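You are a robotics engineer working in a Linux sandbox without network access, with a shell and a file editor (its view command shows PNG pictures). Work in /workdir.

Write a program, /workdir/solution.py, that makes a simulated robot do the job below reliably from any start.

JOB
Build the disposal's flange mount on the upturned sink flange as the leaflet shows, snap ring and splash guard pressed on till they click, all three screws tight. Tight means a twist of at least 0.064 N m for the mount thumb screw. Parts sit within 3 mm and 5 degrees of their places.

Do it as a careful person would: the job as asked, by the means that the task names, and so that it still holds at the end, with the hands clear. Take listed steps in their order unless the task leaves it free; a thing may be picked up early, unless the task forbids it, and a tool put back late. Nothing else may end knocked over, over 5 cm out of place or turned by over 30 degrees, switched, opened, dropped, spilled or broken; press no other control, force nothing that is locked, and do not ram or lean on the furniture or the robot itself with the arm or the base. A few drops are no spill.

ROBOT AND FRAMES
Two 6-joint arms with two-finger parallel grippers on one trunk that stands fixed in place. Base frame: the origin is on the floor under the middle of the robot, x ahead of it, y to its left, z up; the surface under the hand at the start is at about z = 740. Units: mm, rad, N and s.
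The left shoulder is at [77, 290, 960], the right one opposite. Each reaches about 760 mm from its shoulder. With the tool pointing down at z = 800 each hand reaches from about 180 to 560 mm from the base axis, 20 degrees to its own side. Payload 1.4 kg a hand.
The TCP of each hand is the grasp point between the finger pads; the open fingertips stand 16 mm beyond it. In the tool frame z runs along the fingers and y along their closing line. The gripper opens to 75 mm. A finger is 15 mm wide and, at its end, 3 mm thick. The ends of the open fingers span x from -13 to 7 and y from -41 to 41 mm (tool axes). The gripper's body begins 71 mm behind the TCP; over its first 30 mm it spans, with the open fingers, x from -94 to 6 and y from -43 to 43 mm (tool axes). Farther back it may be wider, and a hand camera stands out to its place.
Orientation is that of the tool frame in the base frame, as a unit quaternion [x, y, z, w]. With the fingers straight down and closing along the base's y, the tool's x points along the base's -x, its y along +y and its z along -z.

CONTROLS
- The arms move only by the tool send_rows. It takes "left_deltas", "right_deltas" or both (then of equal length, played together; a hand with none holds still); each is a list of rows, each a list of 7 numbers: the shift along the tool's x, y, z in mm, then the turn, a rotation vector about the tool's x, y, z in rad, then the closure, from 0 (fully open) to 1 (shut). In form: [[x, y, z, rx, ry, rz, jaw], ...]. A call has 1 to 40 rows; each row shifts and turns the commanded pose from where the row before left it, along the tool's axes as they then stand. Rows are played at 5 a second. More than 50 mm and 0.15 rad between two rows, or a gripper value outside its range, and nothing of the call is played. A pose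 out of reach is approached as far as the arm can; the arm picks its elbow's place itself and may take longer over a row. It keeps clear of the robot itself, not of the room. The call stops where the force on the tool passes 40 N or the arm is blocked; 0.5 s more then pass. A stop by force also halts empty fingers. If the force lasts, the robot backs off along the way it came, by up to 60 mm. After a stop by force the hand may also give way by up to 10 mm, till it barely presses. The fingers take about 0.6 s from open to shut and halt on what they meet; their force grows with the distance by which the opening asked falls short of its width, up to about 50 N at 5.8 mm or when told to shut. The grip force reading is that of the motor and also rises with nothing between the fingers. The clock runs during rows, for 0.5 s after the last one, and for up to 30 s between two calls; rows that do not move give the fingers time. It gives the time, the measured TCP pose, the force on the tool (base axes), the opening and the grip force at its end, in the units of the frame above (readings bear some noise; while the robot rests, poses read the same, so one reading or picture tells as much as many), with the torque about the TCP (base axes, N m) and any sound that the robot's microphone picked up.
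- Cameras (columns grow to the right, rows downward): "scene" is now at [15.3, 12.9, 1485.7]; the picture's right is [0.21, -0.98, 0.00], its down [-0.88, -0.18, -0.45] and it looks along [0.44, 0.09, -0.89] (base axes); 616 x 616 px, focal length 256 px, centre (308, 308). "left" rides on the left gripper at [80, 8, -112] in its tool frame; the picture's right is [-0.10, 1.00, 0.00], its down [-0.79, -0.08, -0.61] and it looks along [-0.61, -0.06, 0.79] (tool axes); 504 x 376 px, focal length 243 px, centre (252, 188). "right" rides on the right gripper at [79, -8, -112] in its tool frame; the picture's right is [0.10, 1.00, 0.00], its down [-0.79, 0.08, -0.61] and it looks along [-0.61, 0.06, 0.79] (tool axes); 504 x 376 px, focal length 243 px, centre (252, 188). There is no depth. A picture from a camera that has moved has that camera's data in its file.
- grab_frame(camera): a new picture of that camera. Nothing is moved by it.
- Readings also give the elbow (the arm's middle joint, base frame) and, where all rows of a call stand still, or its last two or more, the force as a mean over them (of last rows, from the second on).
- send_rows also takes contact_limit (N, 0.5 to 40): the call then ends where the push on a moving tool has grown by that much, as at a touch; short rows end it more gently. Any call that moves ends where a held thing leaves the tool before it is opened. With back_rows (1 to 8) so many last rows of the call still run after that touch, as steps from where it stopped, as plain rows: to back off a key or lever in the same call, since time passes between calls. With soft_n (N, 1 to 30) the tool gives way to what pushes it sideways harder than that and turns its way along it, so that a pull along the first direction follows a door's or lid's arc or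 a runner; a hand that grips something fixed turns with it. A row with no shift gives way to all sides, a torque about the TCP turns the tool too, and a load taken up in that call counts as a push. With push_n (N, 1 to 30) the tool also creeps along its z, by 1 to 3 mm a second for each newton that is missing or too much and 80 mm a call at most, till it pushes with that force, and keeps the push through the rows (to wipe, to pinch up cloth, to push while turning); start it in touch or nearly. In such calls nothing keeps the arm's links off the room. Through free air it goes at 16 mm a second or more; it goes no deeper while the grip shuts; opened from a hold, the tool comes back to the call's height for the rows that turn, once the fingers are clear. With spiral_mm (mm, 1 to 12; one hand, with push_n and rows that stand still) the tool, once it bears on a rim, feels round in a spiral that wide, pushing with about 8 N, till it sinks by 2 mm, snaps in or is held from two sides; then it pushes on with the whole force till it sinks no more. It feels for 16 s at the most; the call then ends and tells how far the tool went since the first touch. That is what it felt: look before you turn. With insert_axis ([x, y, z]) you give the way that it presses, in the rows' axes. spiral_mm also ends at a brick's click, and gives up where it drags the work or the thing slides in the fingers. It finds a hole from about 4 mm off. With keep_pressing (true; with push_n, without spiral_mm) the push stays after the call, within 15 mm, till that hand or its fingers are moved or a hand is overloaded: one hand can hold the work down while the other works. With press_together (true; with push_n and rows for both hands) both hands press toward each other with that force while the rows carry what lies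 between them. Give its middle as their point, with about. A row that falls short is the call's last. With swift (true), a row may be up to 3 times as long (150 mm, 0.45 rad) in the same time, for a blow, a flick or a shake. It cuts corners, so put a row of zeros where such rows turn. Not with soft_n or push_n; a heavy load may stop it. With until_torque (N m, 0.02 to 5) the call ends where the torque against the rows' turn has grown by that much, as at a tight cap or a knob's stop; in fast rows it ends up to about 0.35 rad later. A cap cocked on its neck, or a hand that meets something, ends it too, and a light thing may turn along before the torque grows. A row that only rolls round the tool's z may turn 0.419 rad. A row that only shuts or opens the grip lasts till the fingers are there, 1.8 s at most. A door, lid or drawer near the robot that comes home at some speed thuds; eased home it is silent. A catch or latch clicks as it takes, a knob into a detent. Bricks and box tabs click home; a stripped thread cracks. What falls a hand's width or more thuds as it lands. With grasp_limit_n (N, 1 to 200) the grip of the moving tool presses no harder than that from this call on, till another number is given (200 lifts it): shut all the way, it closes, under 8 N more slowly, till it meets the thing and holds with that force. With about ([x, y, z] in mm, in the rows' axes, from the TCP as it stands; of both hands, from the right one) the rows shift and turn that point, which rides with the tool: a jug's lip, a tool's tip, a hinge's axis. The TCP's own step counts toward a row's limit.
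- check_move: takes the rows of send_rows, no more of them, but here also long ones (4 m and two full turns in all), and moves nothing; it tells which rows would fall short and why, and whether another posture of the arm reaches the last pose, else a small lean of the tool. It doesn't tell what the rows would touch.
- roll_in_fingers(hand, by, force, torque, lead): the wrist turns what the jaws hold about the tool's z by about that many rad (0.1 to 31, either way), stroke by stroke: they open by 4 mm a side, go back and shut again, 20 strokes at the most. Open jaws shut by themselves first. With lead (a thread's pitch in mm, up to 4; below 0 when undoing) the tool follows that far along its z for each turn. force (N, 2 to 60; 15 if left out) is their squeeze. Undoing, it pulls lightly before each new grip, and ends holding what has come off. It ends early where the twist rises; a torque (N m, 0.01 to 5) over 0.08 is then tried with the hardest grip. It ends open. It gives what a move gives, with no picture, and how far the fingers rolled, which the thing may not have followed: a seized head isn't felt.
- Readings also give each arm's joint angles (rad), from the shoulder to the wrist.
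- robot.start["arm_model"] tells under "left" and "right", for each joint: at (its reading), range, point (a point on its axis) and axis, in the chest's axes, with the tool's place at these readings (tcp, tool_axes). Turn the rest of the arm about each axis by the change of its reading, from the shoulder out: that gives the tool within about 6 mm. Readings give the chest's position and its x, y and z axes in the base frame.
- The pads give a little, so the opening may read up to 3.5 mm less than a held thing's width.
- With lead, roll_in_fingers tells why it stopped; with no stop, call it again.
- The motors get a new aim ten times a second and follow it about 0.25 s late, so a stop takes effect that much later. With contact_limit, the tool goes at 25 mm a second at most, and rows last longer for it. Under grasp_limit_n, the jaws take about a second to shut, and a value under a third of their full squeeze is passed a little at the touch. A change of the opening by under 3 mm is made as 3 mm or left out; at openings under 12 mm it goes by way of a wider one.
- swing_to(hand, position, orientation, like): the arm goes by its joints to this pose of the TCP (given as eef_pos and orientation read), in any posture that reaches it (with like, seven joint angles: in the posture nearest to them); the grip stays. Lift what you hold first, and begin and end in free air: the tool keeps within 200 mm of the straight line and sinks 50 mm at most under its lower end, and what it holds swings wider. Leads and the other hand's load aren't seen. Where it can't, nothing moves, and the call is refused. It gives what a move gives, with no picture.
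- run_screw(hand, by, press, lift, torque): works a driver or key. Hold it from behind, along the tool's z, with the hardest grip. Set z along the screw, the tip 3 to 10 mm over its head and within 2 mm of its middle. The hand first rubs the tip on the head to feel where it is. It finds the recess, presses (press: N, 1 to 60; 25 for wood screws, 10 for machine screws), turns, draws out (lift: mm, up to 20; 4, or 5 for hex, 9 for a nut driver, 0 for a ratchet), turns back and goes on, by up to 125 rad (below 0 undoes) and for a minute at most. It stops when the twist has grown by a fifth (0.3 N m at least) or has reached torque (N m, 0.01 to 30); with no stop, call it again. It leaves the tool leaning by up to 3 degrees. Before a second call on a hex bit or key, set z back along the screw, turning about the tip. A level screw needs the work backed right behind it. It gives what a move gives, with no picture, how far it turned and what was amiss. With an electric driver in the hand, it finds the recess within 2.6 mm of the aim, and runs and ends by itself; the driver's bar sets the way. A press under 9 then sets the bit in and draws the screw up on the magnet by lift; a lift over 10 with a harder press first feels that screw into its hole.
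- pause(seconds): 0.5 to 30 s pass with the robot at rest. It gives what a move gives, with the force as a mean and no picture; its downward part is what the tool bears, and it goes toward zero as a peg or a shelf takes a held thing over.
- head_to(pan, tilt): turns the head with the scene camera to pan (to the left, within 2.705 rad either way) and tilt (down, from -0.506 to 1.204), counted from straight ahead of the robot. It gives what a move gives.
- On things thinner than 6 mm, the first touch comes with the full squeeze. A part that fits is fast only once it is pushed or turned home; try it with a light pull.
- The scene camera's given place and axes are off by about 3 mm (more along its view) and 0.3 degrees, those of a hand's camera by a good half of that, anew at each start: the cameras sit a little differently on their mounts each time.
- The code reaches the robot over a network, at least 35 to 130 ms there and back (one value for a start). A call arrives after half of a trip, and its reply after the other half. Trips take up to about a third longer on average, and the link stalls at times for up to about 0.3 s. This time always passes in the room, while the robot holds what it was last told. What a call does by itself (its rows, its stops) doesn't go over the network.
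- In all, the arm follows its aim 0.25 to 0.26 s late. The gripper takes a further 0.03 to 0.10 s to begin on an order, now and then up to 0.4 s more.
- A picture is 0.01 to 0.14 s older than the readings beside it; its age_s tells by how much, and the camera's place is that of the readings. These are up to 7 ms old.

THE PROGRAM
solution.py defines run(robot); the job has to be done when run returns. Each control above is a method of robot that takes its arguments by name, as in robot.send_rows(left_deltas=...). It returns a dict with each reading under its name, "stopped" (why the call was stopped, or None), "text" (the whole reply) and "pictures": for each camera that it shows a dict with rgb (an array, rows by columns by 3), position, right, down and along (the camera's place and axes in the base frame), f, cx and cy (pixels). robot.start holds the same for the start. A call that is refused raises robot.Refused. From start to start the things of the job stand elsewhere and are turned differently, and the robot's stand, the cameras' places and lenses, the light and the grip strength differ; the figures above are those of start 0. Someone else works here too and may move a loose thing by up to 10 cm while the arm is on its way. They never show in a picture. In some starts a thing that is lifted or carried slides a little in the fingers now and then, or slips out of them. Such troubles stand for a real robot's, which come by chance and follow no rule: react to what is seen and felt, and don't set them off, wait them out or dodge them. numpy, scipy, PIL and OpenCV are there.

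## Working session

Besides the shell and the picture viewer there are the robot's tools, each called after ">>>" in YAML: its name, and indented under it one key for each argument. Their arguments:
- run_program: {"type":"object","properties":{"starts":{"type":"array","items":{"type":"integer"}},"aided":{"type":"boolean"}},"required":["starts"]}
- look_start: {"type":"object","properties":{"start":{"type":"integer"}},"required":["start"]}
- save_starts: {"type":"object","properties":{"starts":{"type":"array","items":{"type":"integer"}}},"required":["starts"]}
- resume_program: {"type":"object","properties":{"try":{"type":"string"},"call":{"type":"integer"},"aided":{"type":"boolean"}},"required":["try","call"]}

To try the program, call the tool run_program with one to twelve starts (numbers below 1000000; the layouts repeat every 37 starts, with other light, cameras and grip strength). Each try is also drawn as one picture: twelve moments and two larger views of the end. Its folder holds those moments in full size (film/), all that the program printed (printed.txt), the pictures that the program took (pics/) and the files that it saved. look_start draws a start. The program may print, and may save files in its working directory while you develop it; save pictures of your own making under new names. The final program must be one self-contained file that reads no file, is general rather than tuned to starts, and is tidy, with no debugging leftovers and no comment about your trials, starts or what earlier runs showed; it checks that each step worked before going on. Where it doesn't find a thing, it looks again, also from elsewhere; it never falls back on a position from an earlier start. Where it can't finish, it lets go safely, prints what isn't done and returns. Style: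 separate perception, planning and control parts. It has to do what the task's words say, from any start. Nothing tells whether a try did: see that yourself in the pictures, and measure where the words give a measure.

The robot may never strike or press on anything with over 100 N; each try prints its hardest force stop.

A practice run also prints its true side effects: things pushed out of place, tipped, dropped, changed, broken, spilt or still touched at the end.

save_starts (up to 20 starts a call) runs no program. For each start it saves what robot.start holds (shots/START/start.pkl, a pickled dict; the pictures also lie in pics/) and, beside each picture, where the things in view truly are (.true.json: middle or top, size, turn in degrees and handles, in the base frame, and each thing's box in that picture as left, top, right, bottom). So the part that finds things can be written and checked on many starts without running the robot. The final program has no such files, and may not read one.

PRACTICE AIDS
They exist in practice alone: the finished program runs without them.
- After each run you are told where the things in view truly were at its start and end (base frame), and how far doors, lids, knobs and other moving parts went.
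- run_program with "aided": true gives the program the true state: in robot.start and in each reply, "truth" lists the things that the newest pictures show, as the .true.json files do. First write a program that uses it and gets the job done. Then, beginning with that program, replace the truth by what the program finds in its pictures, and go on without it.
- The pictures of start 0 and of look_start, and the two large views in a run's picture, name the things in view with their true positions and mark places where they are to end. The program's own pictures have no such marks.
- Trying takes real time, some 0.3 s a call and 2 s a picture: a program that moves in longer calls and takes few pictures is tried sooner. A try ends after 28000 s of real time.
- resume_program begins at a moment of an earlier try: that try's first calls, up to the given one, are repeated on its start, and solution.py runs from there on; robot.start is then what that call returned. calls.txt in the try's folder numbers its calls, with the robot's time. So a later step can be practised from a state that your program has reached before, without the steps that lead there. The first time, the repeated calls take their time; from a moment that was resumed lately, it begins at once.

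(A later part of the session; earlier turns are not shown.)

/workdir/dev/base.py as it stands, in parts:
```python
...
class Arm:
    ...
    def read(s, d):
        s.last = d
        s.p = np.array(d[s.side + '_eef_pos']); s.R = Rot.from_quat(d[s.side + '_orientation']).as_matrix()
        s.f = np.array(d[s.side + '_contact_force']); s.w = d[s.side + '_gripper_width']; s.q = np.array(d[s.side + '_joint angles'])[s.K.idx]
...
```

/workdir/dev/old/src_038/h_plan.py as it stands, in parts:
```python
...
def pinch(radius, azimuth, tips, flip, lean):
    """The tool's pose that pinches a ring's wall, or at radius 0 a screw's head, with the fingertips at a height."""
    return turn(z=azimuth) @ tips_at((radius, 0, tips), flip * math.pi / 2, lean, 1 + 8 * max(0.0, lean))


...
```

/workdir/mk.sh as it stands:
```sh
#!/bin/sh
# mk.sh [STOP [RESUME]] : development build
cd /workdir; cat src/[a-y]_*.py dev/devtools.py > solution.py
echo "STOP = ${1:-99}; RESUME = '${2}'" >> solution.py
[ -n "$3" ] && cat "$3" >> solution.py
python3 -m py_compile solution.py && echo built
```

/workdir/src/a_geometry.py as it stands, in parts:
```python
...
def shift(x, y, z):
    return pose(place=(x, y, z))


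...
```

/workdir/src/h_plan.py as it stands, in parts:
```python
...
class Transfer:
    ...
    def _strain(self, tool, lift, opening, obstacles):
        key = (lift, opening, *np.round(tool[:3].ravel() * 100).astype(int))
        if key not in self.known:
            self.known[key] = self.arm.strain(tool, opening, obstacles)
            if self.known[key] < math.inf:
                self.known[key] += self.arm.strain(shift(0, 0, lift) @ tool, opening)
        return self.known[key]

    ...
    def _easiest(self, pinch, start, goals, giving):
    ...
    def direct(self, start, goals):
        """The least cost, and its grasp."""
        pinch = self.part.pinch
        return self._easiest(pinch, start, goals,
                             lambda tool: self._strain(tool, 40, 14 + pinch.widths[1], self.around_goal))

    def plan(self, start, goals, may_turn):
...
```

```bash
cd /workdir; cat src/n_steps.py; cat dev/devtools.py; cat dev/t8.py dev/lib.py
```

```text
# ======================================================================
# The job
# ======================================================================

class Job(Worker):
    """The leaflet's steps. Each can be called again after trouble, and goes on from what is done."""

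    def __init__(self, robot):
        super().__init__(robot)
        self.label, self.lugs = np.zeros(4), []

    def learn_arm(self, hand):
        if hand.closure < 0.1:
            self.fit_fingers(hand)
        self.label += self.calibrate(hand)
        hand.calibration.agree_with(self.hands[0].calibration)
        self.bench.board = hand.calibration.board
        self.survey(hand, PARTS)
        hand.arm.work_over(self.bench.trays)
        LOG('   span', hand.arm.span)  # dev

    def read_label(self):
        """Turns the board's frame so that it lies as in the leaflet."""
        LOG('label', self.label)  # dev
        self.bench.board = self.bench.board @ turn(z=self.label.argmax() * math.pi / 2)
        LOG('board', fmt(self.bench.board))  # dev

    def bring_board(self):
        """Pulls the board nearer by its neck, if it lies too far away for the arms."""
        bench = self.bench
        pull = plan_drag([hand.arm for hand in self.hands], bench.board, bench.trays)
        LOG('   pull', pull)  # dev
        if not pull.any() or SPLASH_GUARD in bench.mounted:
            return
        tips = 62 if SNAP in bench.mounted else 59
        holds = ((hand, plan_hold(hand.arm, bench.board, pull, tips, bench.stack()[1:]))
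                 for hand in self.nearest_hands(bench.board))
        hand, hold = next((option for option in holds if option[1] is not None), (None, None))
        if hand is None:
            return
        self.make_room_for(hand)
        hand.grip(22)
        hand.travel(shift(0, 0, 35) @ bench.board @ hold)
        self.check_board(hand)
        hand.move(bench.board @ hold, stride=8)
        hand.grip(0)
        LOG('   neck', hand.opening)  # dev
        if not 2 < hand.opening < 8:
            raise Trouble("the flange's neck is not between the fingers")
        start, way = hand.tool, pull / norm(pull)
        for step in range(1, 40):
            force = min(2.0 * step, 12.0) * (way + 0.3 * UP)
            pulled = hand.bear([shift(*way * 5 * max(0, step - 6)) @ start], [force])
            if not pulled or (hand.tool - start)[:3, 3] @ way > norm(pull) - 4:
                break
        LOG('   pulled', (hand.tool - start)[:3, 3])  # dev
        hand.move(hand.tool)
        bench.board = hand.tool @ inverse(start) @ bench.board
        hand.grip(20)
        hand.rise(45, stride=10)
        self.check_board(hand)

    def fetch(self, part, lug):
        """Picks a part up in such a way that it can be put on; for that it may first be turned where it lies."""
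        bench = self.bench
        for may_turn in (True, True, False):
            frame = self.locate(part, 1 if lug is None else 3 - len(bench.screws))
            goals = [(bench.foot(lug) @ level(0, 0, part.lowest, yaw), cost) for yaw, cost in part.yaws()]
            for hand in self.nearest_hands(frame):
                transfer = Transfer(hand.arm, part, bench.around(frame), bench.stack())
                cost, pinch, grasp, turned = transfer.plan(frame, goals, may_turn)
                LOG('   plan', hand.side, cost, grasp is not None and fmt(grasp), 'turned', turned is not None and fmt(turned))  # dev
                if grasp is not None:
                    break
            else:
                raise Trouble(f"the {part.name} lies where it cannot be taken")
            self.pick(hand, part, frame, pinch, grasp)
            if turned is None:
                return
            self.put_down(turned)

    def choose_yaw(self, lug):
        load, foot = self.load, self.bench.foot(lug)

        def cost(option):
            tool = load.tool_for(foot @ level(0, 0, load.part.lowest, option[0]))
            return option[1] + load.hand.arm.strain(tool, 14 + load.pinch.widths[1], self.bench.stack(), 0.5) \
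                + load.hand.arm.strain(shift(0, 0, 40) @ tool)

        best = min(load.part.yaws(), key=cost)
        LOG('   goal', best[0] / DEG, cost(best))  # dev
        if cost(best) == math.inf or load.pinch is not load.part.pinch:
            self.put_back()
            raise Trouble(f"the {load.part.name} cannot be put on as it is held")
        return best[0]

    def carry(self, lug):
        """Brings the load over the neck or a lug, following the board if it has been moved; gives the load's yaw."""
        load, bench = self.load, self.bench
        for back in (0, 60, 120, 0, 0):
            yaw, before = self.choose_yaw(lug), bench.foot(lug)
            tool = load.tool_for(before @ level(0, 0, load.part.entry + 30, yaw))
            if back:
                tool = load.hand.arm.within_reach(tool @ shift(-0.1 * back, 0, -1.5 * back))
                if tool is None:
                    continue
            load.hand.travel(tool, load.carrying_height)
            view = self.see_load()
            seen = bench.see_board(view, self.load_shapes()) and (lug is None or bench.see_lugs(view, self.load_shapes()))
            if seen and not back and norm(bench.foot(lug)[:2, 3] - before[:2, 3]) < 15:
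                return yaw
        raise Trouble("the sink flange is not in view")

    def put_on(self, part, lug=None):
        """Puts a ring over the neck, the guard into it, or a screw into a lug of the mounting ring."""
        bench = self.bench
        if part not in bench.mounted and lug not in bench.screws:
            if not self.load:
                self.bring_board()
                self.fetch(part, lug)
            hand, yaw = self.load.hand, self.carry(lug)
            self.lower(lug, yaw)
            if lug is None:
                bench.mounted[part] = level(0, 0, part.seat, yaw)
            else:
                bench.screws[lug] = part.seat
        else:
            hand = self.nearest_hands(bench.board)[0]
            self.find_flange(hand)
        view = self.check_board(hand)
        if MOUNTING in bench.mounted:
            bench.see_lugs(view)
        fit = bench.see_mounted(view, part, lug)
        place = inverse(bench.board) @ fit.frame
        if fit.support < 0.4 or abs(place[2, 3] - part.seat) > 4 or tilt_of(place) > 5 * DEG:
            raise Trouble(f"the {part.name} does not sit in its place")

    def press(self, hand, spot, approach, height, most):
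        """Presses down with the fingertips, harder and harder, till something snaps; tells whether it did."""
        bench = self.bench

        def at(z, inward=0.0):
            return bench.board @ shift(0, 0, z) @ spot @ shift(inward, 0, 0)

        hand.travel(at(height + 40, -approach))
        self.check_board(hand)
        for _ in range(3):
            hand.settle(at(height + 19 if approach else height + 6, -approach), 0.7)
            self.check_board(hand, close=True)
            if norm((hand.tool - at(0, -approach))[:2, 3]) < 1.2:
                break
        if approach:
            hand.move(at(height + 7, -approach), at(height + 7, approach), stride=3)
        hand.move(at(height, approach), stride=3)
        self.check_board(hand, True)  # dev
        LOG('   tips', apply(inverse(bench.board) @ hand.tool, (6.6, 0, 16)))  # dev
        for force in range(6, most + 1, 2):
            bearing = hand.bear([at(height, approach)], [-force * UP])
            LOG('      press', force, hand.force, 'lead %.0f' % norm((hand.aim - hand.reading)[:3, 3]))  # dev
            snapped = "heard:" in hand.report
            if snapped or not bearing:
                break
        if bearing:
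            hand.bear([at(height, approach)] * 3, [-share * force * UP for share in (0.6, 0.3, 0)])
        hand.move(at(height + 7, -approach), at(height + 40, -approach), stride=8)
        view = self.check_board(hand)  # dev
        bench.see_mounted(view, SNAP if approach else SPLASH_GUARD)  # dev
        return snapped

    def press_snap_ring(self):
        bench = self.bench
        for hand in self.nearest_hands(bench.board):
            for spot in plan_presses(hand.arm, bench.board, yaw_of(bench.mounted[SNAP]))[:3]:
                self.make_room_for(hand)
                hand.grip(75)
                if self.press(hand, spot, 1.8, 59, 36):
                    bench.mounted[SNAP] = laid(bench.mounted[SNAP], 56)
                    return
        raise Trouble("the snap ring did not click")

    def press_guard(self):
        bench = self.bench
        for hand in self.nearest_hands(bench.board):
            for yaw in (0, 0.8, -0.8):
                yaw += hand.arm.heading(bench.board[:3, 3]) - yaw_of(bench.board)
                spots = [tips_at((0, 0, 0), yaw, lean * DEG) for lean in (0, 10, 20)]
                spot = min(spots, key=lambda spot: hand.arm.strain(bench.board @ shift(0, 0, 110) @ spot, 69))
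                self.make_room_for(hand)
                hand.grip(69)
                if self.press(hand, spot, 0, 89, 36):
                    bench.mounted[SPLASH_GUARD] = laid(bench.mounted[SPLASH_GUARD], 66)
                    return
        raise Trouble("the splash guard did not click")

    def head_of(self, lug):
        """The point on a screw's axis at which the fingertips stand when they grip its head."""
        return apply(self.bench.place_of(THUMB_SCREW, lug), (0, 0, THUMB_SCREW.pinch.tips))

    def see_screw(self, hand, lug, close=True):
        """Notes where a screw stands and how deep it is in its lug."""
        bench, view = self.bench, self.check_board(hand, close)
        bench.see_lugs(view)
        fit = bench.see_mounted(view, THUMB_SCREW, lug, play=1.5)
        if fit.support > 0.5:
            bench.screws[lug] = np.clip((inverse(bench.board) @ fit.frame)[2, 3], SEATED_SCREW, THUMB_SCREW.seat)

    def stroke(self, hand, lug, angles):
        """Grips a screw's head and turns it clockwise through these angles, or till it stalls; gives how far.

        The mounting ring turns freely, so the stroke also draws the screw toward where the leaflet shows it.
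        """
        bench, pinch = self.bench, THUMB_SCREW.pinch
        axis = apply(inverse(hand.tool), self.head_of(lug)) * [1, 0, 1]
        hand.grip(0, force=22)
        if not pinch.holds(hand.opening):
            raise Trouble("a thumb screw's head is not between the fingers")
        start, head, ring = hand.tool, apply(hand.tool, axis), bench.mounted[MOUNTING]
        misturn = np.clip(wrap(yaw_of(ring), 120 * DEG), -6 * DEG, 6 * DEG)
        drift = apply(twist(UP, bench.board[:3, 3], -misturn), head) - head
        drift[2] = -min(angles[-1] / (2 * math.pi), bench.screws[lug] - SEATED_SCREW)
        path = [shift(*drift * angle / angles[-1]) @ twist(UP, head, -angle) @ start for angle in angles]
        opening = hand.opening  # dev
        hand.follow([hand.joints_for(tool) for tool in path], until_torque=0.1)
        stalled, turned = "torque grew" in hand.report, wrap(yaw_of(start @ inverse(hand.tool)) - 2) + 2
        LOG('   stroke h %.1f' % bench.screws[lug], 'axis', axis, 'open', opening, hand.opening, 'turned %.0f' % (turned / DEG), stalled, 'drift', drift, 'end', apply(hand.tool, axis) - head, 'f', hand.force)  # dev
        before, after = (math.atan2(*apply(inverse(bench.board), point)[1::-1])
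                         for point in (self.head_of(lug), apply(hand.tool, axis)))
        bench.mounted[MOUNTING] = ring @ turn(z=wrap(after - before))
        bench.screws[lug] = max(SEATED_SCREW, bench.screws[lug] - turned / (2 * math.pi))
        hand.grip(pinch.opening)
        return turned, stalled

    def tighten(self, lug):
        """Turns a screw stroke by stroke till it stalls twice running."""
        bench = self.bench
        hand = self.nearest_hands(bench.foot(lug))[0]
        lean, yaws = plan_stroke(hand.arm, self.head_of(lug), bench.stack(lug))
        LOG('   strokes', hand.side, lean, len(yaws))  # dev
        if len(yaws) < 6:
            raise Trouble("a thumb screw cannot be reached")

        def at(yaw):
            return over_head(self.head_of(lug), yaw, lean)

        self.make_room_for(hand)
        hand.grip(THUMB_SCREW.pinch.opening)
        hand.travel(shift(0, 0, 30) @ at(yaws[0]), TABLE + 135)
        self.see_screw(hand, lug, close=False)
        hand.settle(at(yaws[0]), 0.8, run_up=18, tries=3)
        fix, stalls = np.zeros(3), 0
        for _ in range(round(700 / len(yaws))):
            self.see_screw(hand, lug)
            miss = apply(inverse(at(yaws[0])) @ hand.tool, TIP) - TIP
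            LOG('   before stroke miss', miss, 'fix', fix)  # dev
            if np.any(np.abs(miss) > [2.2, 3.5, 2.2]):
                hand.settle(at(yaws[0]), 1.0, run_up=18, tries=3)
            turned, stalled = self.stroke(hand, lug, yaws[0] - np.array(yaws[1:]))
            stalls = stalls + 1 if stalled and (not stalls or turned < 0.9) else 0
            if stalls == 2:
                hand.rise(30, stride=10)
                self.see_screw(hand, lug)
                if bench.screws[lug] > SEATED_SCREW + 2.5:
                    raise Trouble("a thumb screw is stuck before its seat")
                bench.screws[lug] = SEATED_SCREW
                return
            back = [yaw for yaw in yaws[::2] if yaws[0] - yaw < turned - 0.05][::-1] or yaws[:1]
            hand.follow([hand.joints_for(shift(*fix) @ at(yaw)) for yaw in back], swift=True)
            fix -= 0.7 * (hand.tool - at(yaws[0]))[:3, 3] * (len(back) > 5)
        raise Trouble("a thumb screw does not get tight")

    def align_lugs(self):
        """Turns the mounting ring back to how the leaflet shows it, by shutting the jaws lightly on a screw's head."""
        bench, opening = self.bench, 46
        plan = plan_nudge([hand.arm for hand in self.hands], bench.board, opening)
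        if plan is None:
            return
        hand = next(hand for hand in self.hands if hand.arm is plan[0])
        self.make_room_for(hand)
        hand.grip(opening)
        for _ in range(8):
            hand.travel(shift(0, 0, 30) @ bench.board @ plan[2], TABLE + 120)
            bench.see_lugs(self.check_board(hand))
            misturn = wrap(yaw_of(bench.mounted[MOUNTING]), 120 * DEG)
            LOG('   misturn %.1f' % (misturn / DEG))  # dev
            if abs(misturn) < 2 * DEG:
                return
            left = misturn - np.clip(misturn, -9 * DEG, 9 * DEG)
            hand.settle(bench.board @ turn(z=left) @ plan[2], 0.7, run_up=18, tries=3)
            hand.grip(0, force=6)
            hand.grip(opening)
            bench.mounted[MOUNTING] = bench.mounted[MOUNTING] @ turn(z=left - misturn)
            hand.rise(30, stride=10)

    def mount_screw(self, rank):
        """Puts in the screw of this rank; the lugs nearer to the right arm come first."""
        if not self.lugs:
            self.lugs = sorted(LUG_ANGLES, key=lambda lug: self.hands[1].arm.distance(self.bench.foot(lug)[:3, 3]))
        self.put_on(THUMB_SCREW, self.lugs[rank])

    def steps(self):
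        steps = [("look round with the left hand", lambda: self.learn_arm(self.hands[0])),
                 ("look round with the right hand", lambda: self.learn_arm(self.hands[1])),
                 ("find the front of the board", self.read_label)]
        steps += [(f"put on the {part.name}", lambda part=part: self.put_on(part)) for part in PARTS[:4]]
        steps += [("press the snap ring home", self.press_snap_ring)]
        for rank in range(3):
            steps += [(f"put in screw {rank + 1}", lambda rank=rank: self.mount_screw(rank)),
                      (f"tighten screw {rank + 1}", lambda rank=rank: self.tighten(self.lugs[rank]))]
        return steps + [("set the mounting ring straight", self.align_lugs),
                        ("put on the splash guard", lambda: self.put_on(SPLASH_GUARD)),
                        ("press the splash guard home", self.press_guard)]

    def attempt(self, step, tries=4):
        for tries_left in range(tries - 1, -1, -1):
            try:
                return step()
            except Trouble as trouble:
                LOG('TROUBLE', trouble, traceback.extract_tb(trouble.__traceback__)[-2].name)  # dev
                if not tries_left:
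                    raise
                self.recover()
                if not self.load and self.bench.board is not None:
                    self.find_flange(self.nearest_hands(self.bench.board)[0])

    def finish(self):
        """Lets go of any load and takes both hands away."""
        for action in (self.recover, lambda: self.load and self.put_back(), *(hand.park for hand in self.hands)):
            try:
                action()
            except Trouble as trouble:
                print("While clearing away:", trouble)


def run(robot):
    robot = Spy(robot)  # dev
    job = Job(robot)
    job = RESTORE(robot, RESUME) if RESUME else job  # dev
    steps = job.steps()
    for index, (name, step) in enumerate(steps):
        if index < getattr(job, 'index', 0) or index >= STOP: continue  # dev
        job.index = index; CHECKPOINT(job, name)  # dev
        try:
            job.attempt(step)
        except Trouble as trouble:
            print(f"Stopped: {trouble}. Not done:", "; ".join(name for name, _ in steps[index:]))
            break
    job.finish()
    LOG('END t=%.0f' % robot.clock)  # dev


import pickle, sys, os, io, time, traceback
np.set_printoptions(precision=2, suppress=True, linewidth=250)
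_out = open('out.txt', 'w')
SPY = [None]
def LOG(*a): print('%4d' % (SPY[0].n if SPY[0] else 0), *a, file=_out); _out.flush()
ORIGIN = {'upturned sink flange': (0, 0, -37), 'mounting ring': (0, -6.5, -8), 'backup ring': (0, 0, -6),
          'fiber gasket': (-8, 0, -8), 'snap ring': (-1, 0, -7.5), 'splash guard': (0, 0, -10.5), 'mount thumb screw': (0, 0, -25.5)}
def true_frame(t): return level(*t['centre'], t['yaw'] * DEG) @ shift(*ORIGIN[t['name']])
def fmt(T): return '[%.1f %.1f %.1f | yaw %.1f tilt %.1f,%.1f]' % (*T[:3, 3], yaw_of(T if T[2, 2] > 0 else T @ DOWN) / DEG, *(T[:2, 2] * np.sign(T[2, 2]) / DEG))
def TRUE(name, rel=False):
    ts = SPY[0].truth or []; b = [t for t in ts if t['name'] == 'upturned sink flange']; o = []
    for t in ts:
        if t['name'].endswith(name):
            T = true_frame(t)
            if rel and b:
                T = inverse(true_frame(b[0])) @ T
                if norm(T[:2, 3]) > 120: continue
            o.append('(%.0f %.0f %.0f y%.0f t%d)' % (*T[:3, 3], yaw_of(T) / DEG, t['tilt']))
    return 'TRUE ' + ' '.join(o) if o else ''
class Spy:
    def __init__(s, robot): s.r = robot; s.start = robot.start; s.Refused = robot.Refused; s.n = 0; s.truth = None; s.clock = 0; SPY[0] = s
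    def __getattr__(s, k):
        if k.startswith('__'): raise AttributeError(k)
        def call(**kw):
            s.n += 1
            try: d = getattr(s.r, k)(**kw)
            except s.Refused as e: LOG('   REFUSED', k, e); raise
            if k == 'grab_frame': s.truth = d.get('truth'); s.pic = list(d['pictures'].values())[0]
            else:
                s.clock = d.get('clock', s.clock); s.last = d
                extra = [l for l in d['text'].split('\n') if not l.startswith(('clock', 'left_', 'right_', 'chest', 'head pan', 'left joints allow', 'right joints allow', 'stops so far', 'hardest press of base'))]
                if extra: LOG('   [t=%.0f %s %s]' % (s.clock, k, {a: b for a, b in kw.items() if a in ('until_torque', 'push_n', 'contact_limit')}), extra)
            return d
        return call
def KEEP(hand, view):
    s = SPY[0]; view.n = s.n
    pickle.dump(dict(png=cv2.imencode('.png', s.pic['rgb'])[1], pic={k: v for k, v in s.pic.items() if k != 'rgb'}, camera=view.camera, side=hand.side, opening=hand.opening, tool=hand.tool, joints=hand.joints, way=hand.way, truth=s.truth), open('p%04d.pkl' % s.n, 'wb'))
def SHOW(view, tag, items):
    names = {id(v): k for k, v in globals().items() if isinstance(v, Shape)}
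    with open('shown.pkl', 'ab') as f: pickle.dump((view.n, tag, [(names[id(s)], T) for s, T in items]), f)
def _named(): return {k: v for k, v in globals().items() if isinstance(v, (Shape, Part))} | {k + a: getattr(v, a) for k, v in globals().items() if isinstance(v, Part) for a in ('pinch', 'spare') if getattr(v, a)}
def CHECKPOINT(job, name):
    ids = {id(v): k for k, v in _named().items()}; ids[id(SPY[0])] = 'robot'
    class P(pickle.Pickler):
        def persistent_id(self, o):
            if id(o) in ids: return ids[id(o)]
            if isinstance(o, type) and o.__name__ in globals() and globals()[o.__name__] is o and o.__module__ == __name__: return 'class ' + o.__name__
    with open('ck%04d.pkl' % SPY[0].n, 'wb') as f: P(f).dump((SPY[0].n, job))
    LOG('CHECKPOINT', name, 't=%.0f' % SPY[0].clock)
def RESTORE(robot, path):
    class U(pickle.Unpickler):
        def persistent_load(self, k): return robot if k == 'robot' else (_named() | globals())[k.split()[-1]]
    robot.n, job = U(open(path, 'rb')).load(); return job
exec(open('/workdir/dev/lib.py').read())
import json
ORIGIN['backup ring tray']=(0,0,0); ORIGIN['mounting ring tray']=(0,0,0)
for s in (range(int(sys.argv[1]),37,2) if len(sys.argv)==2 else map(int,sys.argv[2:])):
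    t0=time.time(); d=pickle.load(open(f'shots/{s}/start.pkl','rb')); th={}
    for c in ('scene','left','right'):
        for t in json.load(open(f'shots/{s}/pics/000_{c}.true.json'))['things']: th[(t['name'],*t['centre'])]=t
    th=list(th.values()); T=lambda n:[true_frame(t) for t in th if t['name']==n]
    arms=[]
    for side in ('left','right'):
        k=Kinematics(d['arm_model'][side],np.array(d['chest position'])); arms.append(Arm(k,Calibration(k,np.eye(4))))
    board=T('upturned sink flange')[0]
    trays=np.vstack([apply(f,[(x,y,0) for x in range(-125,126,5) for y in range(-165,166,5)])[:,:2] for n in ('backup ring tray','mounting ring tray') for f in T(n)])
    for a in arms: a.work_over(trays)
    pull=plan_drag(arms,board,trays); board=shift(*pull)@board
    o='%2d pull %d,%d dL %d dR %d'%(s,*pull[:2],arms[0].distance(board[:3,3]),arms[1].distance(board[:3,3])); around=[(BOARD,board)]
    def lean_of(g): return -round(math.asin(g[2,0])/DEG)
    for part,n in zip(PARTS,('fiber gasket','backup ring','mounting ring','snap ring','mount thumb screw','splash guard')):
        arm=arms[0 if part in (FIBER_GASKET,BACKUP) else 1]
        if part is THUMB_SCREW:
            S=sorted((T(n)*3)[:3],key=lambda f:f[0,3]) if T(n) else [shift(-65-50*k,0,3)@T('splash guard')[0] for k in (2,1,0)]
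            for i,a in enumerate(sorted(LUG_ANGLES,key=lambda a:arm.distance(apply(board@turn(z=a),(LUG_RING,0,0))))):
                hole=board@turn(z=a)@shift(LUG_RING,0,47)
                c,_,g,_=Transfer(arm,part,[(SCREW,f) for f in S[i+1:] if norm(f-S[i])>9]+[(GUARD,T('splash guard')[0])],around).plan(pose(place=S[i][:3,3]),[(pose(place=hole[:3,3])@turn(z=y),c) for y,c in part.yaws()],True)
                head=apply(hole,(0,0,34)); l,ys=plan_stroke(min(arms,key=lambda a:a.distance(head)),head,around)
                o+=' | scr %.1f l%s n%d'%(c,lean_of(g) if g is not None else '',len(ys)); around.append((SCREW,hole@shift(0,0,-5.5)))
            o+=' nu%d'%(plan_nudge(arms,board,46) is not None)
            continue
        c,p,g,turned=Transfer(arm,part,[(BOARD,board)],around).plan(T(n)[0],[(board@level(0,0,part.lowest,y),c) for y,c in part.yaws()],True)
        if g is None: o+=' | %s NONE'%n[:3]; continue
        o+=' | %s %.1f l%d'%(n[:3],c,lean_of(g))+(' t%d'%(yaw_of(inverse(T(n)[0])@turned)/DEG) if turned is not None else '')+(' SPARE' if p is part.spare else '')
        around.append((part.shape,board@shift(0,0,part.seat)))
    print(o,'t%.0f'%(time.time()-t0),flush=True)
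import pickle, glob, sys, time, os
from PIL import Image
def LOG(*a): pass
for _f in sorted(glob.glob('/workdir/src/[a-y]_*.py')): exec(compile(open(_f).read(), _f, 'exec'))
np.set_printoptions(precision=2, suppress=True, linewidth=170)
def load(f):
    d = pickle.load(open(f, 'rb')); d['pic'] = list(d['pictures'].values())[0]; return d
def rundir(run): return glob.glob('/workdir/runs/%s*' % run)[0] if not run.startswith('/') else run
def kept(run, n):
    d = pickle.load(open('%s/p%04d.pkl' % (rundir(run), n), 'rb')); d['pic']['rgb'] = d['rgb'] = cv2.imdecode(d['png'], 1)
    d['view'] = View(d['pic'], d['camera'], d['side'], d['opening']); return d
def shown(run):
    o = []
    with open(rundir(run) + '/shown.pkl', 'rb') as f:
        while True:
            try: n, tag, items = pickle.load(f)
            except EOFError: return o
            o.append((n, tag, [(globals()[s], T) for s, T in items if s in globals()]))
def truth(d, name): return [t for t in d['truth'] or [] if t['name'].endswith(name)]
def overlay(view, rgb, items, sc=3, crop=True, size=None, dot=14):
    im = cv2.resize(rgb, None, fx=sc, fy=sc, interpolation=cv2.INTER_CUBIC); allp = [np.zeros((0, 2))]
    for k, (shape, frame, *o) in enumerate(items):
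        rows, px, out = view.expect(shape, frame, *(o or [[(s, T) for j, (s, T, *_) in enumerate(items) if j != k]]))
        if shape is not BOARD or len(items) == 1: allp.append(px)
        for (u, v), r in zip(px, rows): cv2.circle(im, (int((u * sc - .5) * 16), int((v * sc - .5) * 16)), dot, (255, 0, 255) if not r[13] else (0, 255, 255), -1, cv2.LINE_AA, 4)
    px = np.vstack(allp)
    if crop and len(px):
        a = np.maximum((px.min(0) - 20) * sc, 0).astype(int); b = ((px.max(0) + 20) * sc).astype(int); im = im[a[1]:b[1], a[0]:b[0]]
    if size: k = size / max(im.shape[:2]); im = cv2.resize(im, None, fx=k, fy=k, interpolation=cv2.INTER_AREA if k < 1 else cv2.INTER_CUBIC)
    return im
def sheet(ims, cols, out='/workdir/m.png', rot=True, labels=None):
    H = max(m.shape[0] for m in ims); W = max(m.shape[1] for m in ims)
    o = np.zeros((H * ((len(ims) + cols - 1) // cols), W * cols, 3), np.uint8)
    for i, m in enumerate(ims):
        m = np.ascontiguousarray(m[::-1, ::-1] if rot else m)
        if labels: cv2.putText(m, str(labels[i]), (3, 14), 0, 0.5, (255, 255, 0), 1, cv2.LINE_AA)
        o[(i // cols) * H:(i // cols) * H + m.shape[0], (i % cols) * W:(i % cols) * W + m.shape[1]] = m
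    Image.fromarray(o).save(out)
ORIGIN = {'upturned sink flange': (0, 0, -37), 'mounting ring': (0, -6.5, -8), 'backup ring': (0, 0, -6),'fiber gasket': (-8, 0, -8), 'snap ring': (-1, 0, -7.5), 'splash guard': (0, 0, -10.5), 'mount thumb screw': (0, 0, -25.5)}
def true_frame(t): return level(*t['centre'], t['yaw'] * DEG) @ shift(*ORIGIN[t['name']])
def fmt(T): return '[%.1f %.1f %.1f | yaw %.1f tilt %.1f,%.1f]' % (*T[:3, 3], yaw_of(T if T[2, 2] > 0 else T @ DOWN) / DEG, *(T[:2, 2] * np.sign(T[2, 2]) / DEG))
def rawview(pic, side, opening):
    return View(pic, pose(Rotation.from_matrix(np.c_[pic['right'], pic['down'], pic['along']]).as_matrix(), pic['position']), side, opening)
```

View /workdir/start0/pics/000_scene.png

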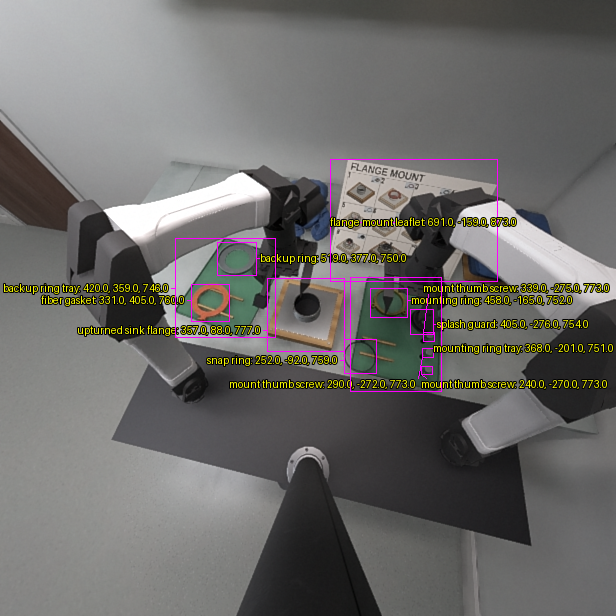

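```bash
cd /workdir; (timeout 500 python3 dev/t8.py 0 > /tmp/a0.txt &) ; timeout 500 python3 dev/t8.py 1 1 3 5 7; cat /tmp/a0.txt; cat dev/vm.py dev/zz.py
```

```text
 1 pull -32,-11 dL 453 dR 544 | fib 2.8 l20 | bac 0.2 l0 | mou 0.9 l20 | sna 12.8 l-10 | scr 0.5 l20 n27 | scr 0.9 l20 n21 | scr 2.5 l35 n27 nu1 | spl 0.6 l20 t4
 3 pull 0,0 dL 402 dR 445 | fib 1.5 l0 t-45 | bac 0.2 l0 | mou 0.4 l0 | sna 3.1 l-10 | scr 0.0 l0 n27 | scr 0.0 l0 n27 | scr 0.5 l20 n27 nu1 | spl 0.0 l0 t3
 5 pull -70,-25 dL 500 dR 437 | fib 2.3 l27 | bac 0.2 l0 | mou 0.4 l0 | sna 11.9 l-10 | scr 0.0 l0 n27 | scr 0.1 l10 n27 | scr 0.4 l10 n27 nu1 | spl 0.0 l0 t4
 7 pull 0,0 dL 410 dR 450 | fib 3.0 l-10 t-59 | bac 0.2 l0 | mou 0.4 l0 | sna 11.8 l-10 | scr 0.0 l0 n27 | scr 0.1 l10 n27 | scr 0.5 l20 n27 nu1 | spl 0.0 l0 t4
 0 pull 0,0 dL 364 dR 488 | fib 0.0 l0 | bac 0.2 l0 | mou 0.4 l0 | sna 12.7 l-10 | scr 0.3 l0 n27 | scr 0.1 l10 n27 | scr 0.9 l20 n27 nu1 | spl 0.1 l0 t4
 2 pull -37,-13 dL 413 dR 508 | fib 0.1 l10 | bac 0.2 l0 | mou 0.6 l10 | sna 11.7 l-10 | scr 0.1 l10 n27 | scr 0.5 l20 n27 | scr 0.9 l20 n27 nu1 | spl 0.4 l10 t4
 4 pull 0,0 dL 338 dR 481 | fib 0.8 l-10 | bac 0.2 l0 | mou 0.4 l0 | sna 4.7 l0 t-30 | scr 0.1 l10 n27 | scr 0.1 l10 n27 | scr 0.5 l20 n27 nu1 | spl 0.1 l0 t4
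 6 pull -43,-24 dL 428 dR 508 | fib 0.1 l10 | bac 0.2 l0 | mou 0.6 l10 | sna 12.0 l-10 | scr 0.1 l10 n27 | scr 0.5 l20 n27 | scr 1.2 l27 n27 nu1 | spl 0.4 l10 t4
"""vm.py cols mode(f=full, c=crop, r=raw full, z=raw crop) RUN sel... [RUN sel...]; sel = n | a:b | tag"""
exec(open('/workdir/dev/lib.py').read())
cols, mode = int(sys.argv[1]), sys.argv[2]; ims, labels = [], []
for a in sys.argv[3:]:
    if '_start' in a:
        run = a; S = shown(run); ns = sorted(int(f[-8:-4]) for f in glob.glob(rundir(run) + '/p[0-9]*.pkl')); continue
    if ':' in a: lo, hi = map(int, a.split(':')); sel = [n for n in ns if lo <= n <= hi]
    elif a.isdigit(): sel = [max(n for n in ns if n <= int(a))]
    else: sel = sorted({n for n, tag, _ in S if a in tag})
    for n in sel:
        d = kept(run, n); mine = [(t, i) for m, t, i in S if m == n]; items = {}
        for t, i in mine:
            for k, (s, T) in enumerate(i): items[(id(s), *(np.round(T[:2, 3] / 30) if s in (SCREW, SCREW_IN_SLEEVE) else ()))] = (s, T)
        W = min(1000, 2000 // cols)
        im = overlay(d['view'], d['rgb'], list(items.values()), 3 if mode in 'cz' else 2, mode in 'cz', W, dot=0 if mode in 'rz' else 14) if mode != 'r' else cv2.resize(d['rgb'], None, fx=W / 504, fy=W / 504, interpolation=cv2.INTER_CUBIC)
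        if mode == 'z':
            import itertools as _i
            px = np.vstack([np.zeros((0, 2))] + [d['view'].expect(s, T)[1] for s, T in items.values() if s is not BOARD or len(items) == 1]); im = d['rgb']
            if len(px): a_ = np.maximum(px.min(0) - 20, 0).astype(int); b_ = (px.max(0) + 20).astype(int); im = im[a_[1]:b_[1], a_[0]:b_[0]]
            k = W / max(im.shape[:2]); im = cv2.resize(im, None, fx=k, fy=k, interpolation=cv2.INTER_CUBIC)
        if mode in 'fr': im = im[:int(im.shape[0] * .8)]
        ims.append(im); labels.append('%s %d %s' % (run.split('_')[-1], n, mine[-1][0] if mine else ''))
sheet(ims, cols, labels=labels)
"""zz.py cols u0 v0 w h dots RUN n... : fixed crop with overlay"""
exec(open('/workdir/dev/lib.py').read())
cols,u0,v0,w,h,dots=map(int,sys.argv[1:7]); ims=[];labels=[]
for a in sys.argv[7:]:
    if '_start' in a: run=a; S=shown(run); continue
    n=int(a); d=kept(run,n); items={}
    for m,t,i in S:
        if m==n:
            for s,T in i: items[(id(s),*(np.round(T[:2,3]/30) if s in (SCREW,SCREW_IN_SLEEVE) else ()))]=(s,T)
    sc=2000/cols/w; im=overlay(d['view'],d['rgb'],list(items.values()) if dots else [],sc,False,dot=18)
    ims.append(im[int(v0*sc):int((v0+h)*sc),int(u0*sc):int((u0+w)*sc)]); labels.append('%s %d'%(run.split('_')[-1],n))
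sheet(ims,cols,labels=labels)
```

```bash
cd /workdir; python3 - <<'E'
import re
p='src/h_plan.py'; s=open(p).read()
s=s.replace("""        return self._easiest(pinch, start, goals,
                             lambda tool: self._strain(tool, 40, 14 + pinch.widths[1], self.around_goal))
""","""        return self._easiest(pinch, start, goals, lambda tool: self._strain(
            shift(0, 0, 3) @ tool, 40, 14 + pinch.widths[1], self.around_goal))
""")
open(p,'w').write(s)
E
(timeout 500 python3 dev/t8.py 0 > /tmp/a0.txt &) ; timeout 500 python3 dev/t8.py 1; sleep 5; cat /tmp/a0.txt
```

```text
 1 pull -32,-11 dL 453 dR 544 | fib 3.5 l0 t135 | bac 0.1 l0 | mou 0.8 l20 | sna 3.8 l0 t-135 | scr 0.5 l20 n27 | scr 1.0 l20 n21 | scr 2.5 l35 n27 nu1 | spl 0.5 l20 t7
 3 pull 0,0 dL 402 dR 445 | fib 1.5 l0 t-45 | bac 0.1 l0 | mou 0.2 l0 | sna 2.0 l0 t105 | scr 0.0 l0 n27 | scr 0.0 l0 n27 | scr 0.5 l20 n27 nu1 | spl 0.0 l0 t5
 5 pull -70,-25 dL 500 dR 437 | fib 2.5 l35 | bac 0.1 l0 | mou 0.2 l0 | sna 2.1 l0 t44 | scr 0.0 l0 n27 | scr 0.1 l10 n27 | scr 0.4 l10 n27 nu1 | spl 0.0 l0 t6
 7 pull 0,0 dL 410 dR 450 | fib 3.0 l-10 t-59 | bac 0.1 l0 | mou 0.2 l0 | sna 2.1 l0 t29 | scr 0.0 l0 n27 | scr 0.1 l10 n27 | scr 0.5 l20 n27 nu1 | spl 0.0 l0 t5
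 9 pull 0,0 dL 420 dR 527 | fib 1.6 l0 t29 | bac 0.1 l0 | mou 0.7 l0 | sna 2.5 l0 t-59 | scr 0.3 l10 n27 | scr 0.5 l20 n27 | scr 2.0 l27 n27 nu1 | spl 0.5 l20 t6
11 pull 0,0 dL 445 dR 491 | fib 0.0 l0 | bac 0.1 l0 | mou 0.3 l0 | sna 2.1 l0 t-45 | scr 0.1 l10 n27 | scr 0.3 l10 n27 | scr 1.1 l20 n27 nu1 | spl 0.1 l10 t5
13 pull -73,42 dL 452 dR 543 | fib 0.1 l10 | bac 0.1 l10 | mou 0.8 l20 | sna 2.5 l0 t45 | scr 0.5 l10 n27 | scr 1.2 l27 n27 | scr 2.5 l35 n27 nu1 | spl 0.5 l20 t6
15 pull 0,0 dL 421 dR 530 | fib 1.5 l0 t29 | bac 0.1 l0 | mou 0.8 l20 | sna 4.4 l0 t-30 | scr 0.5 l10 n27 | scr 0.5 l20 n27 | scr 2.5 l35 n27 nu1 | spl 0.5 l20 t6
17 pull -34,19 dL 437 dR 466 | fib 2.6 l-10 t-150 | bac 0.1 l0 | mou 0.2 l0 | sna 2.1 l0 t29 | scr 0.0 l0 n27 | scr 0.2 l10 n27 | scr 0.5 l20 n27 nu1 | spl 0.0 l0 t6
19 pull -51,-18 dL 505 dR 437 | fib 0.1 l10 | bac 0.1 l0 | mou 0.2 l0 | sna 2.2 l0 t90 | scr 0.0 l0 n27 | scr 0.1 l0 n27 | scr 0.5 l10 n27 nu1 | spl 0.0 l0 t6
21 pull 0,0 dL 441 dR 478 | fib 0.0 l0 | bac 0.1 l0 | mou 0.2 l0 | sna 0.5 l10 | scr 0.1 l10 n27 | scr 0.1 l10 n27 | scr 0.5 l20 n27 nu1 | spl 0.1 l10 t6
23 pull 0,0 dL 418 dR 529 | fib 1.7 l0 t90 | bac 0.1 l0 | mou 0.8 l20 | sna 1.3 l10 | scr 0.2 l10 n27 | scr 0.5 l20 n27 | scr 1.6 l27 n27 nu1 | spl 0.5 l20 t6
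25 pull 0,0 dL 398 dR 521 | fib 0.0 l0 | bac 0.1 l0 | mou 0.6 l0 | sna 3.2 l0 t29 | scr 0.2 l10 n27 | scr 0.5 l20 n27 | scr 1.5 l27 n27 nu1 | spl 0.5 l20 t6
27 pull 0,0 dL 410 dR 526 | fib 0.1 l10 | bac 0.1 l0 | mou 0.7 l10 | sna 0.9 l20 | scr 0.2 l10 n27 | scr 0.8 l20 n27 | scr 1.2 l27 n27 nu1 | spl 0.5 l20 t4
29 pull 0,0 dL 340 dR 456 | fib 0.8 l-10 | bac 0.1 l0 | mou 0.2 l0 | sna 2.5 l-10 | scr 0.0 l0 n27 | scr 0.1 l10 n27 | scr 0.5 l20 n27 nu1 | spl 0.0 l0 t4
31 pull -47,-27 dL 429 dR 509 | fib 0.0 l0 | bac 0.1 l0 | mou 0.5 l10 | sna 5.8 l0 t-120 SPARE | scr 0.1 l10 n27 | scr 0.5 l20 n27 | scr 1.2 l27 n27 nu1 | spl 0.4 l10 t5
33 pull 0,0 dL 388 dR 488 | fib 0.0 l0 | bac 0.1 l0 | mou 0.3 l0 | sna 3.0 l-10 t165 | scr 0.1 l10 n27 | scr 0.5 l20 n27 | scr 0.5 l20 n27 nu1 | spl 0.1 l10 t3
35 pull 0,0 dL 381 dR 487 | fib 1.9 l10 t75 | bac 0.1 l0 | mou 0.3 l0 | sna 0.5 l10 | scr 0.1 l10 n27 | scr 0.5 l20 n27 | scr 0.5 l20 n27 nu1 | spl 0.1 l10 t3
 0 pull 0,0 dL 364 dR 488 | fib 0.0 l0 | bac 0.1 l0 | mou 0.2 l0 | sna 4.1 l10 t44 | scr 0.3 l0 n27 | scr 0.1 l10 n27 | scr 1.0 l20 n27 nu1 | spl 0.1 l10 t5
 2 pull -37,-13 dL 413 dR 508 | fib 0.1 l10 | bac 0.1 l0 | mou 0.5 l10 | sna 3.0 l-10 t-75 | scr 0.1 l10 n27 | scr 0.5 l20 n27 | scr 1.0 l20 n27 nu1 | spl 0.4 l10 t5
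 4 pull 0,0 dL 338 dR 481 | fib 0.8 l-10 | bac 0.1 l0 | mou 0.2 l0 | sna 1.4 l20 | scr 0.1 l10 n27 | scr 0.1 l10 n27 | scr 0.6 l20 n27 nu1 | spl 0.1 l10 t5
 6 pull -43,-24 dL 428 dR 508 | fib 0.1 l10 | bac 0.1 l0 | mou 0.5 l10 | sna 2.1 l0 t14 | scr 0.1 l10 n27 | scr 0.5 l20 n27 | scr 1.2 l27 n27 nu1 | spl 0.4 l10 t5
 8 pull -82,-47 dL 426 dR 507 | fib 7.0 l35 | bac 0.1 l0 | mou 0.5 l10 | sna 1.6 l27 | scr 0.1 l10 n27 | scr 0.5 l20 n27 | scr 1.2 l27 n27 nu1 | spl 0.4 l10 t6
10 pull -90,0 dL 446 dR 552 | fib 0.1 l10 | bac 0.5 l20 | mou 0.8 l20 | sna 2.6 l0 t29 | scr 0.5 l20 n27 | scr 2.1 l27 n27 | scr 2.5 l35 n27 nu1 | spl 0.5 l20 t6
12 pull -47,27 dL 438 dR 497 | fib 0.1 l10 | bac 0.1 l0 | mou 0.4 l0 | sna 0.5 l10 | scr 0.1 l10 n27 | scr 0.5 l20 n27 | scr 0.9 l20 n27 nu1 | spl 0.2 l10 t6
14 pull -60,0 dL 438 dR 509 | fib 0.1 l10 | bac 0.1 l0 | mou 0.5 l10 | sna 2.3 l0 t-120 | scr 0.1 l10 n27 | scr 0.5 l20 n27 | scr 1.2 l27 n27 nu1 | spl 0.4 l10 t5
16 pull 0,0 dL 427 dR 393 | fib 1.6 l0 t-90 | bac 0.1 l0 | mou 0.2 l0 | sna 0.4 l0 | scr 0.0 l0 n27 | scr 0.0 l0 n27 | scr 0.1 l10 n27 nu1 | spl 0.0 l0 t5
18 pull 0,0 dL 363 dR 497 | fib 4.1 l0 t90 SPARE | bac 0.1 l0 | mou 0.4 l10 | sna 0.5 l10 | scr 0.1 l10 n27 | scr 0.5 l20 n27 | scr 0.5 l20 n27 nu1 | spl 0.2 l10 t7
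20 pull 0,0 dL 396 dR 497 | fib 1.4 l0 | bac 0.1 l0 | mou 0.4 l0 | sna 2.5 l0 t-59 | scr 0.1 l10 n27 | scr 0.5 l20 n27 | scr 1.0 l20 n27 nu1 | spl 0.2 l10 t6
22 pull -25,-14 dL 429 dR 509 | fib 1.4 l0 | bac 0.1 l0 | mou 0.5 l0 | sna 2.1 l20 | scr 0.1 l10 n27 | scr 0.5 l20 n27 | scr 1.2 l27 n27 nu1 | spl 0.4 l10 t7
24 pull 0,0 dL 439 dR 546 | fib 0.1 l10 | bac 0.1 l0 | mou 0.8 l20 | sna 0.9 l20 | scr 0.5 l10 n27 | scr 1.2 l27 n27 | scr 2.5 l35 n27 nu1 | spl 0.5 l20 t6
26 pull 0,0 dL 384 dR 520 | fib 0.0 l0 | bac 0.1 l0 | mou 0.6 l10 | sna 0.8 l10 | scr 0.1 l10 n27 | scr 1.2 l27 n27 | scr 1.2 l27 n27 nu1 | spl 0.5 l20 t3
28 pull -51,-29 dL 423 dR 509 | fib 0.1 l10 | bac 0.1 l0 | mou 0.5 l10 | sna 1.6 l10 | scr 0.1 l10 n27 | scr 0.5 l20 n27 | scr 1.2 l27 n27 nu1 | spl 0.4 l10 t3
30 pull 0,0 dL 379 dR 504 | fib 0.0 l0 | bac 0.1 l0 | mou 0.4 l0 | sna 0.9 l20 | scr 0.1 l10 n27 | scr 0.5 l20 n27 | scr 1.2 l27 n27 nu1 | spl 0.3 l10 t3
32 pull -38,22 dL 437 dR 504 | fib 1.6 l0 t-30 | bac 0.1 l0 | mou 0.4 l10 | sna 0.6 l10 | scr 0.1 l10 n27 | scr 0.5 l20 n27 | scr 1.1 l20 n27 nu1 | spl 0.3 l10 t3
34 pull -38,22 dL 435 dR 500 | fib 1.7 l0 t-120 | bac 0.1 l0 | mou 0.4 l10 | sna 0.5 l10 | scr 0.1 l10 n27 | scr 0.5 l20 n27 | scr 0.6 l20 n27 nu1 | spl 0.3 l10 t3
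36 pull 0,0 dL 419 dR 464 | fib 0.0 l0 | bac 0.1 l0 | mou 0.2 l0 | sna 2.9 l0 | scr 0.0 l0 n27 | scr 0.1 l10 n27 | scr 0.5 l20 n27 nu1 | spl 0.0 l0 t3
0 l0 t5
```

```bash
cd /workdir; ./mk.sh
```

```text
built
```

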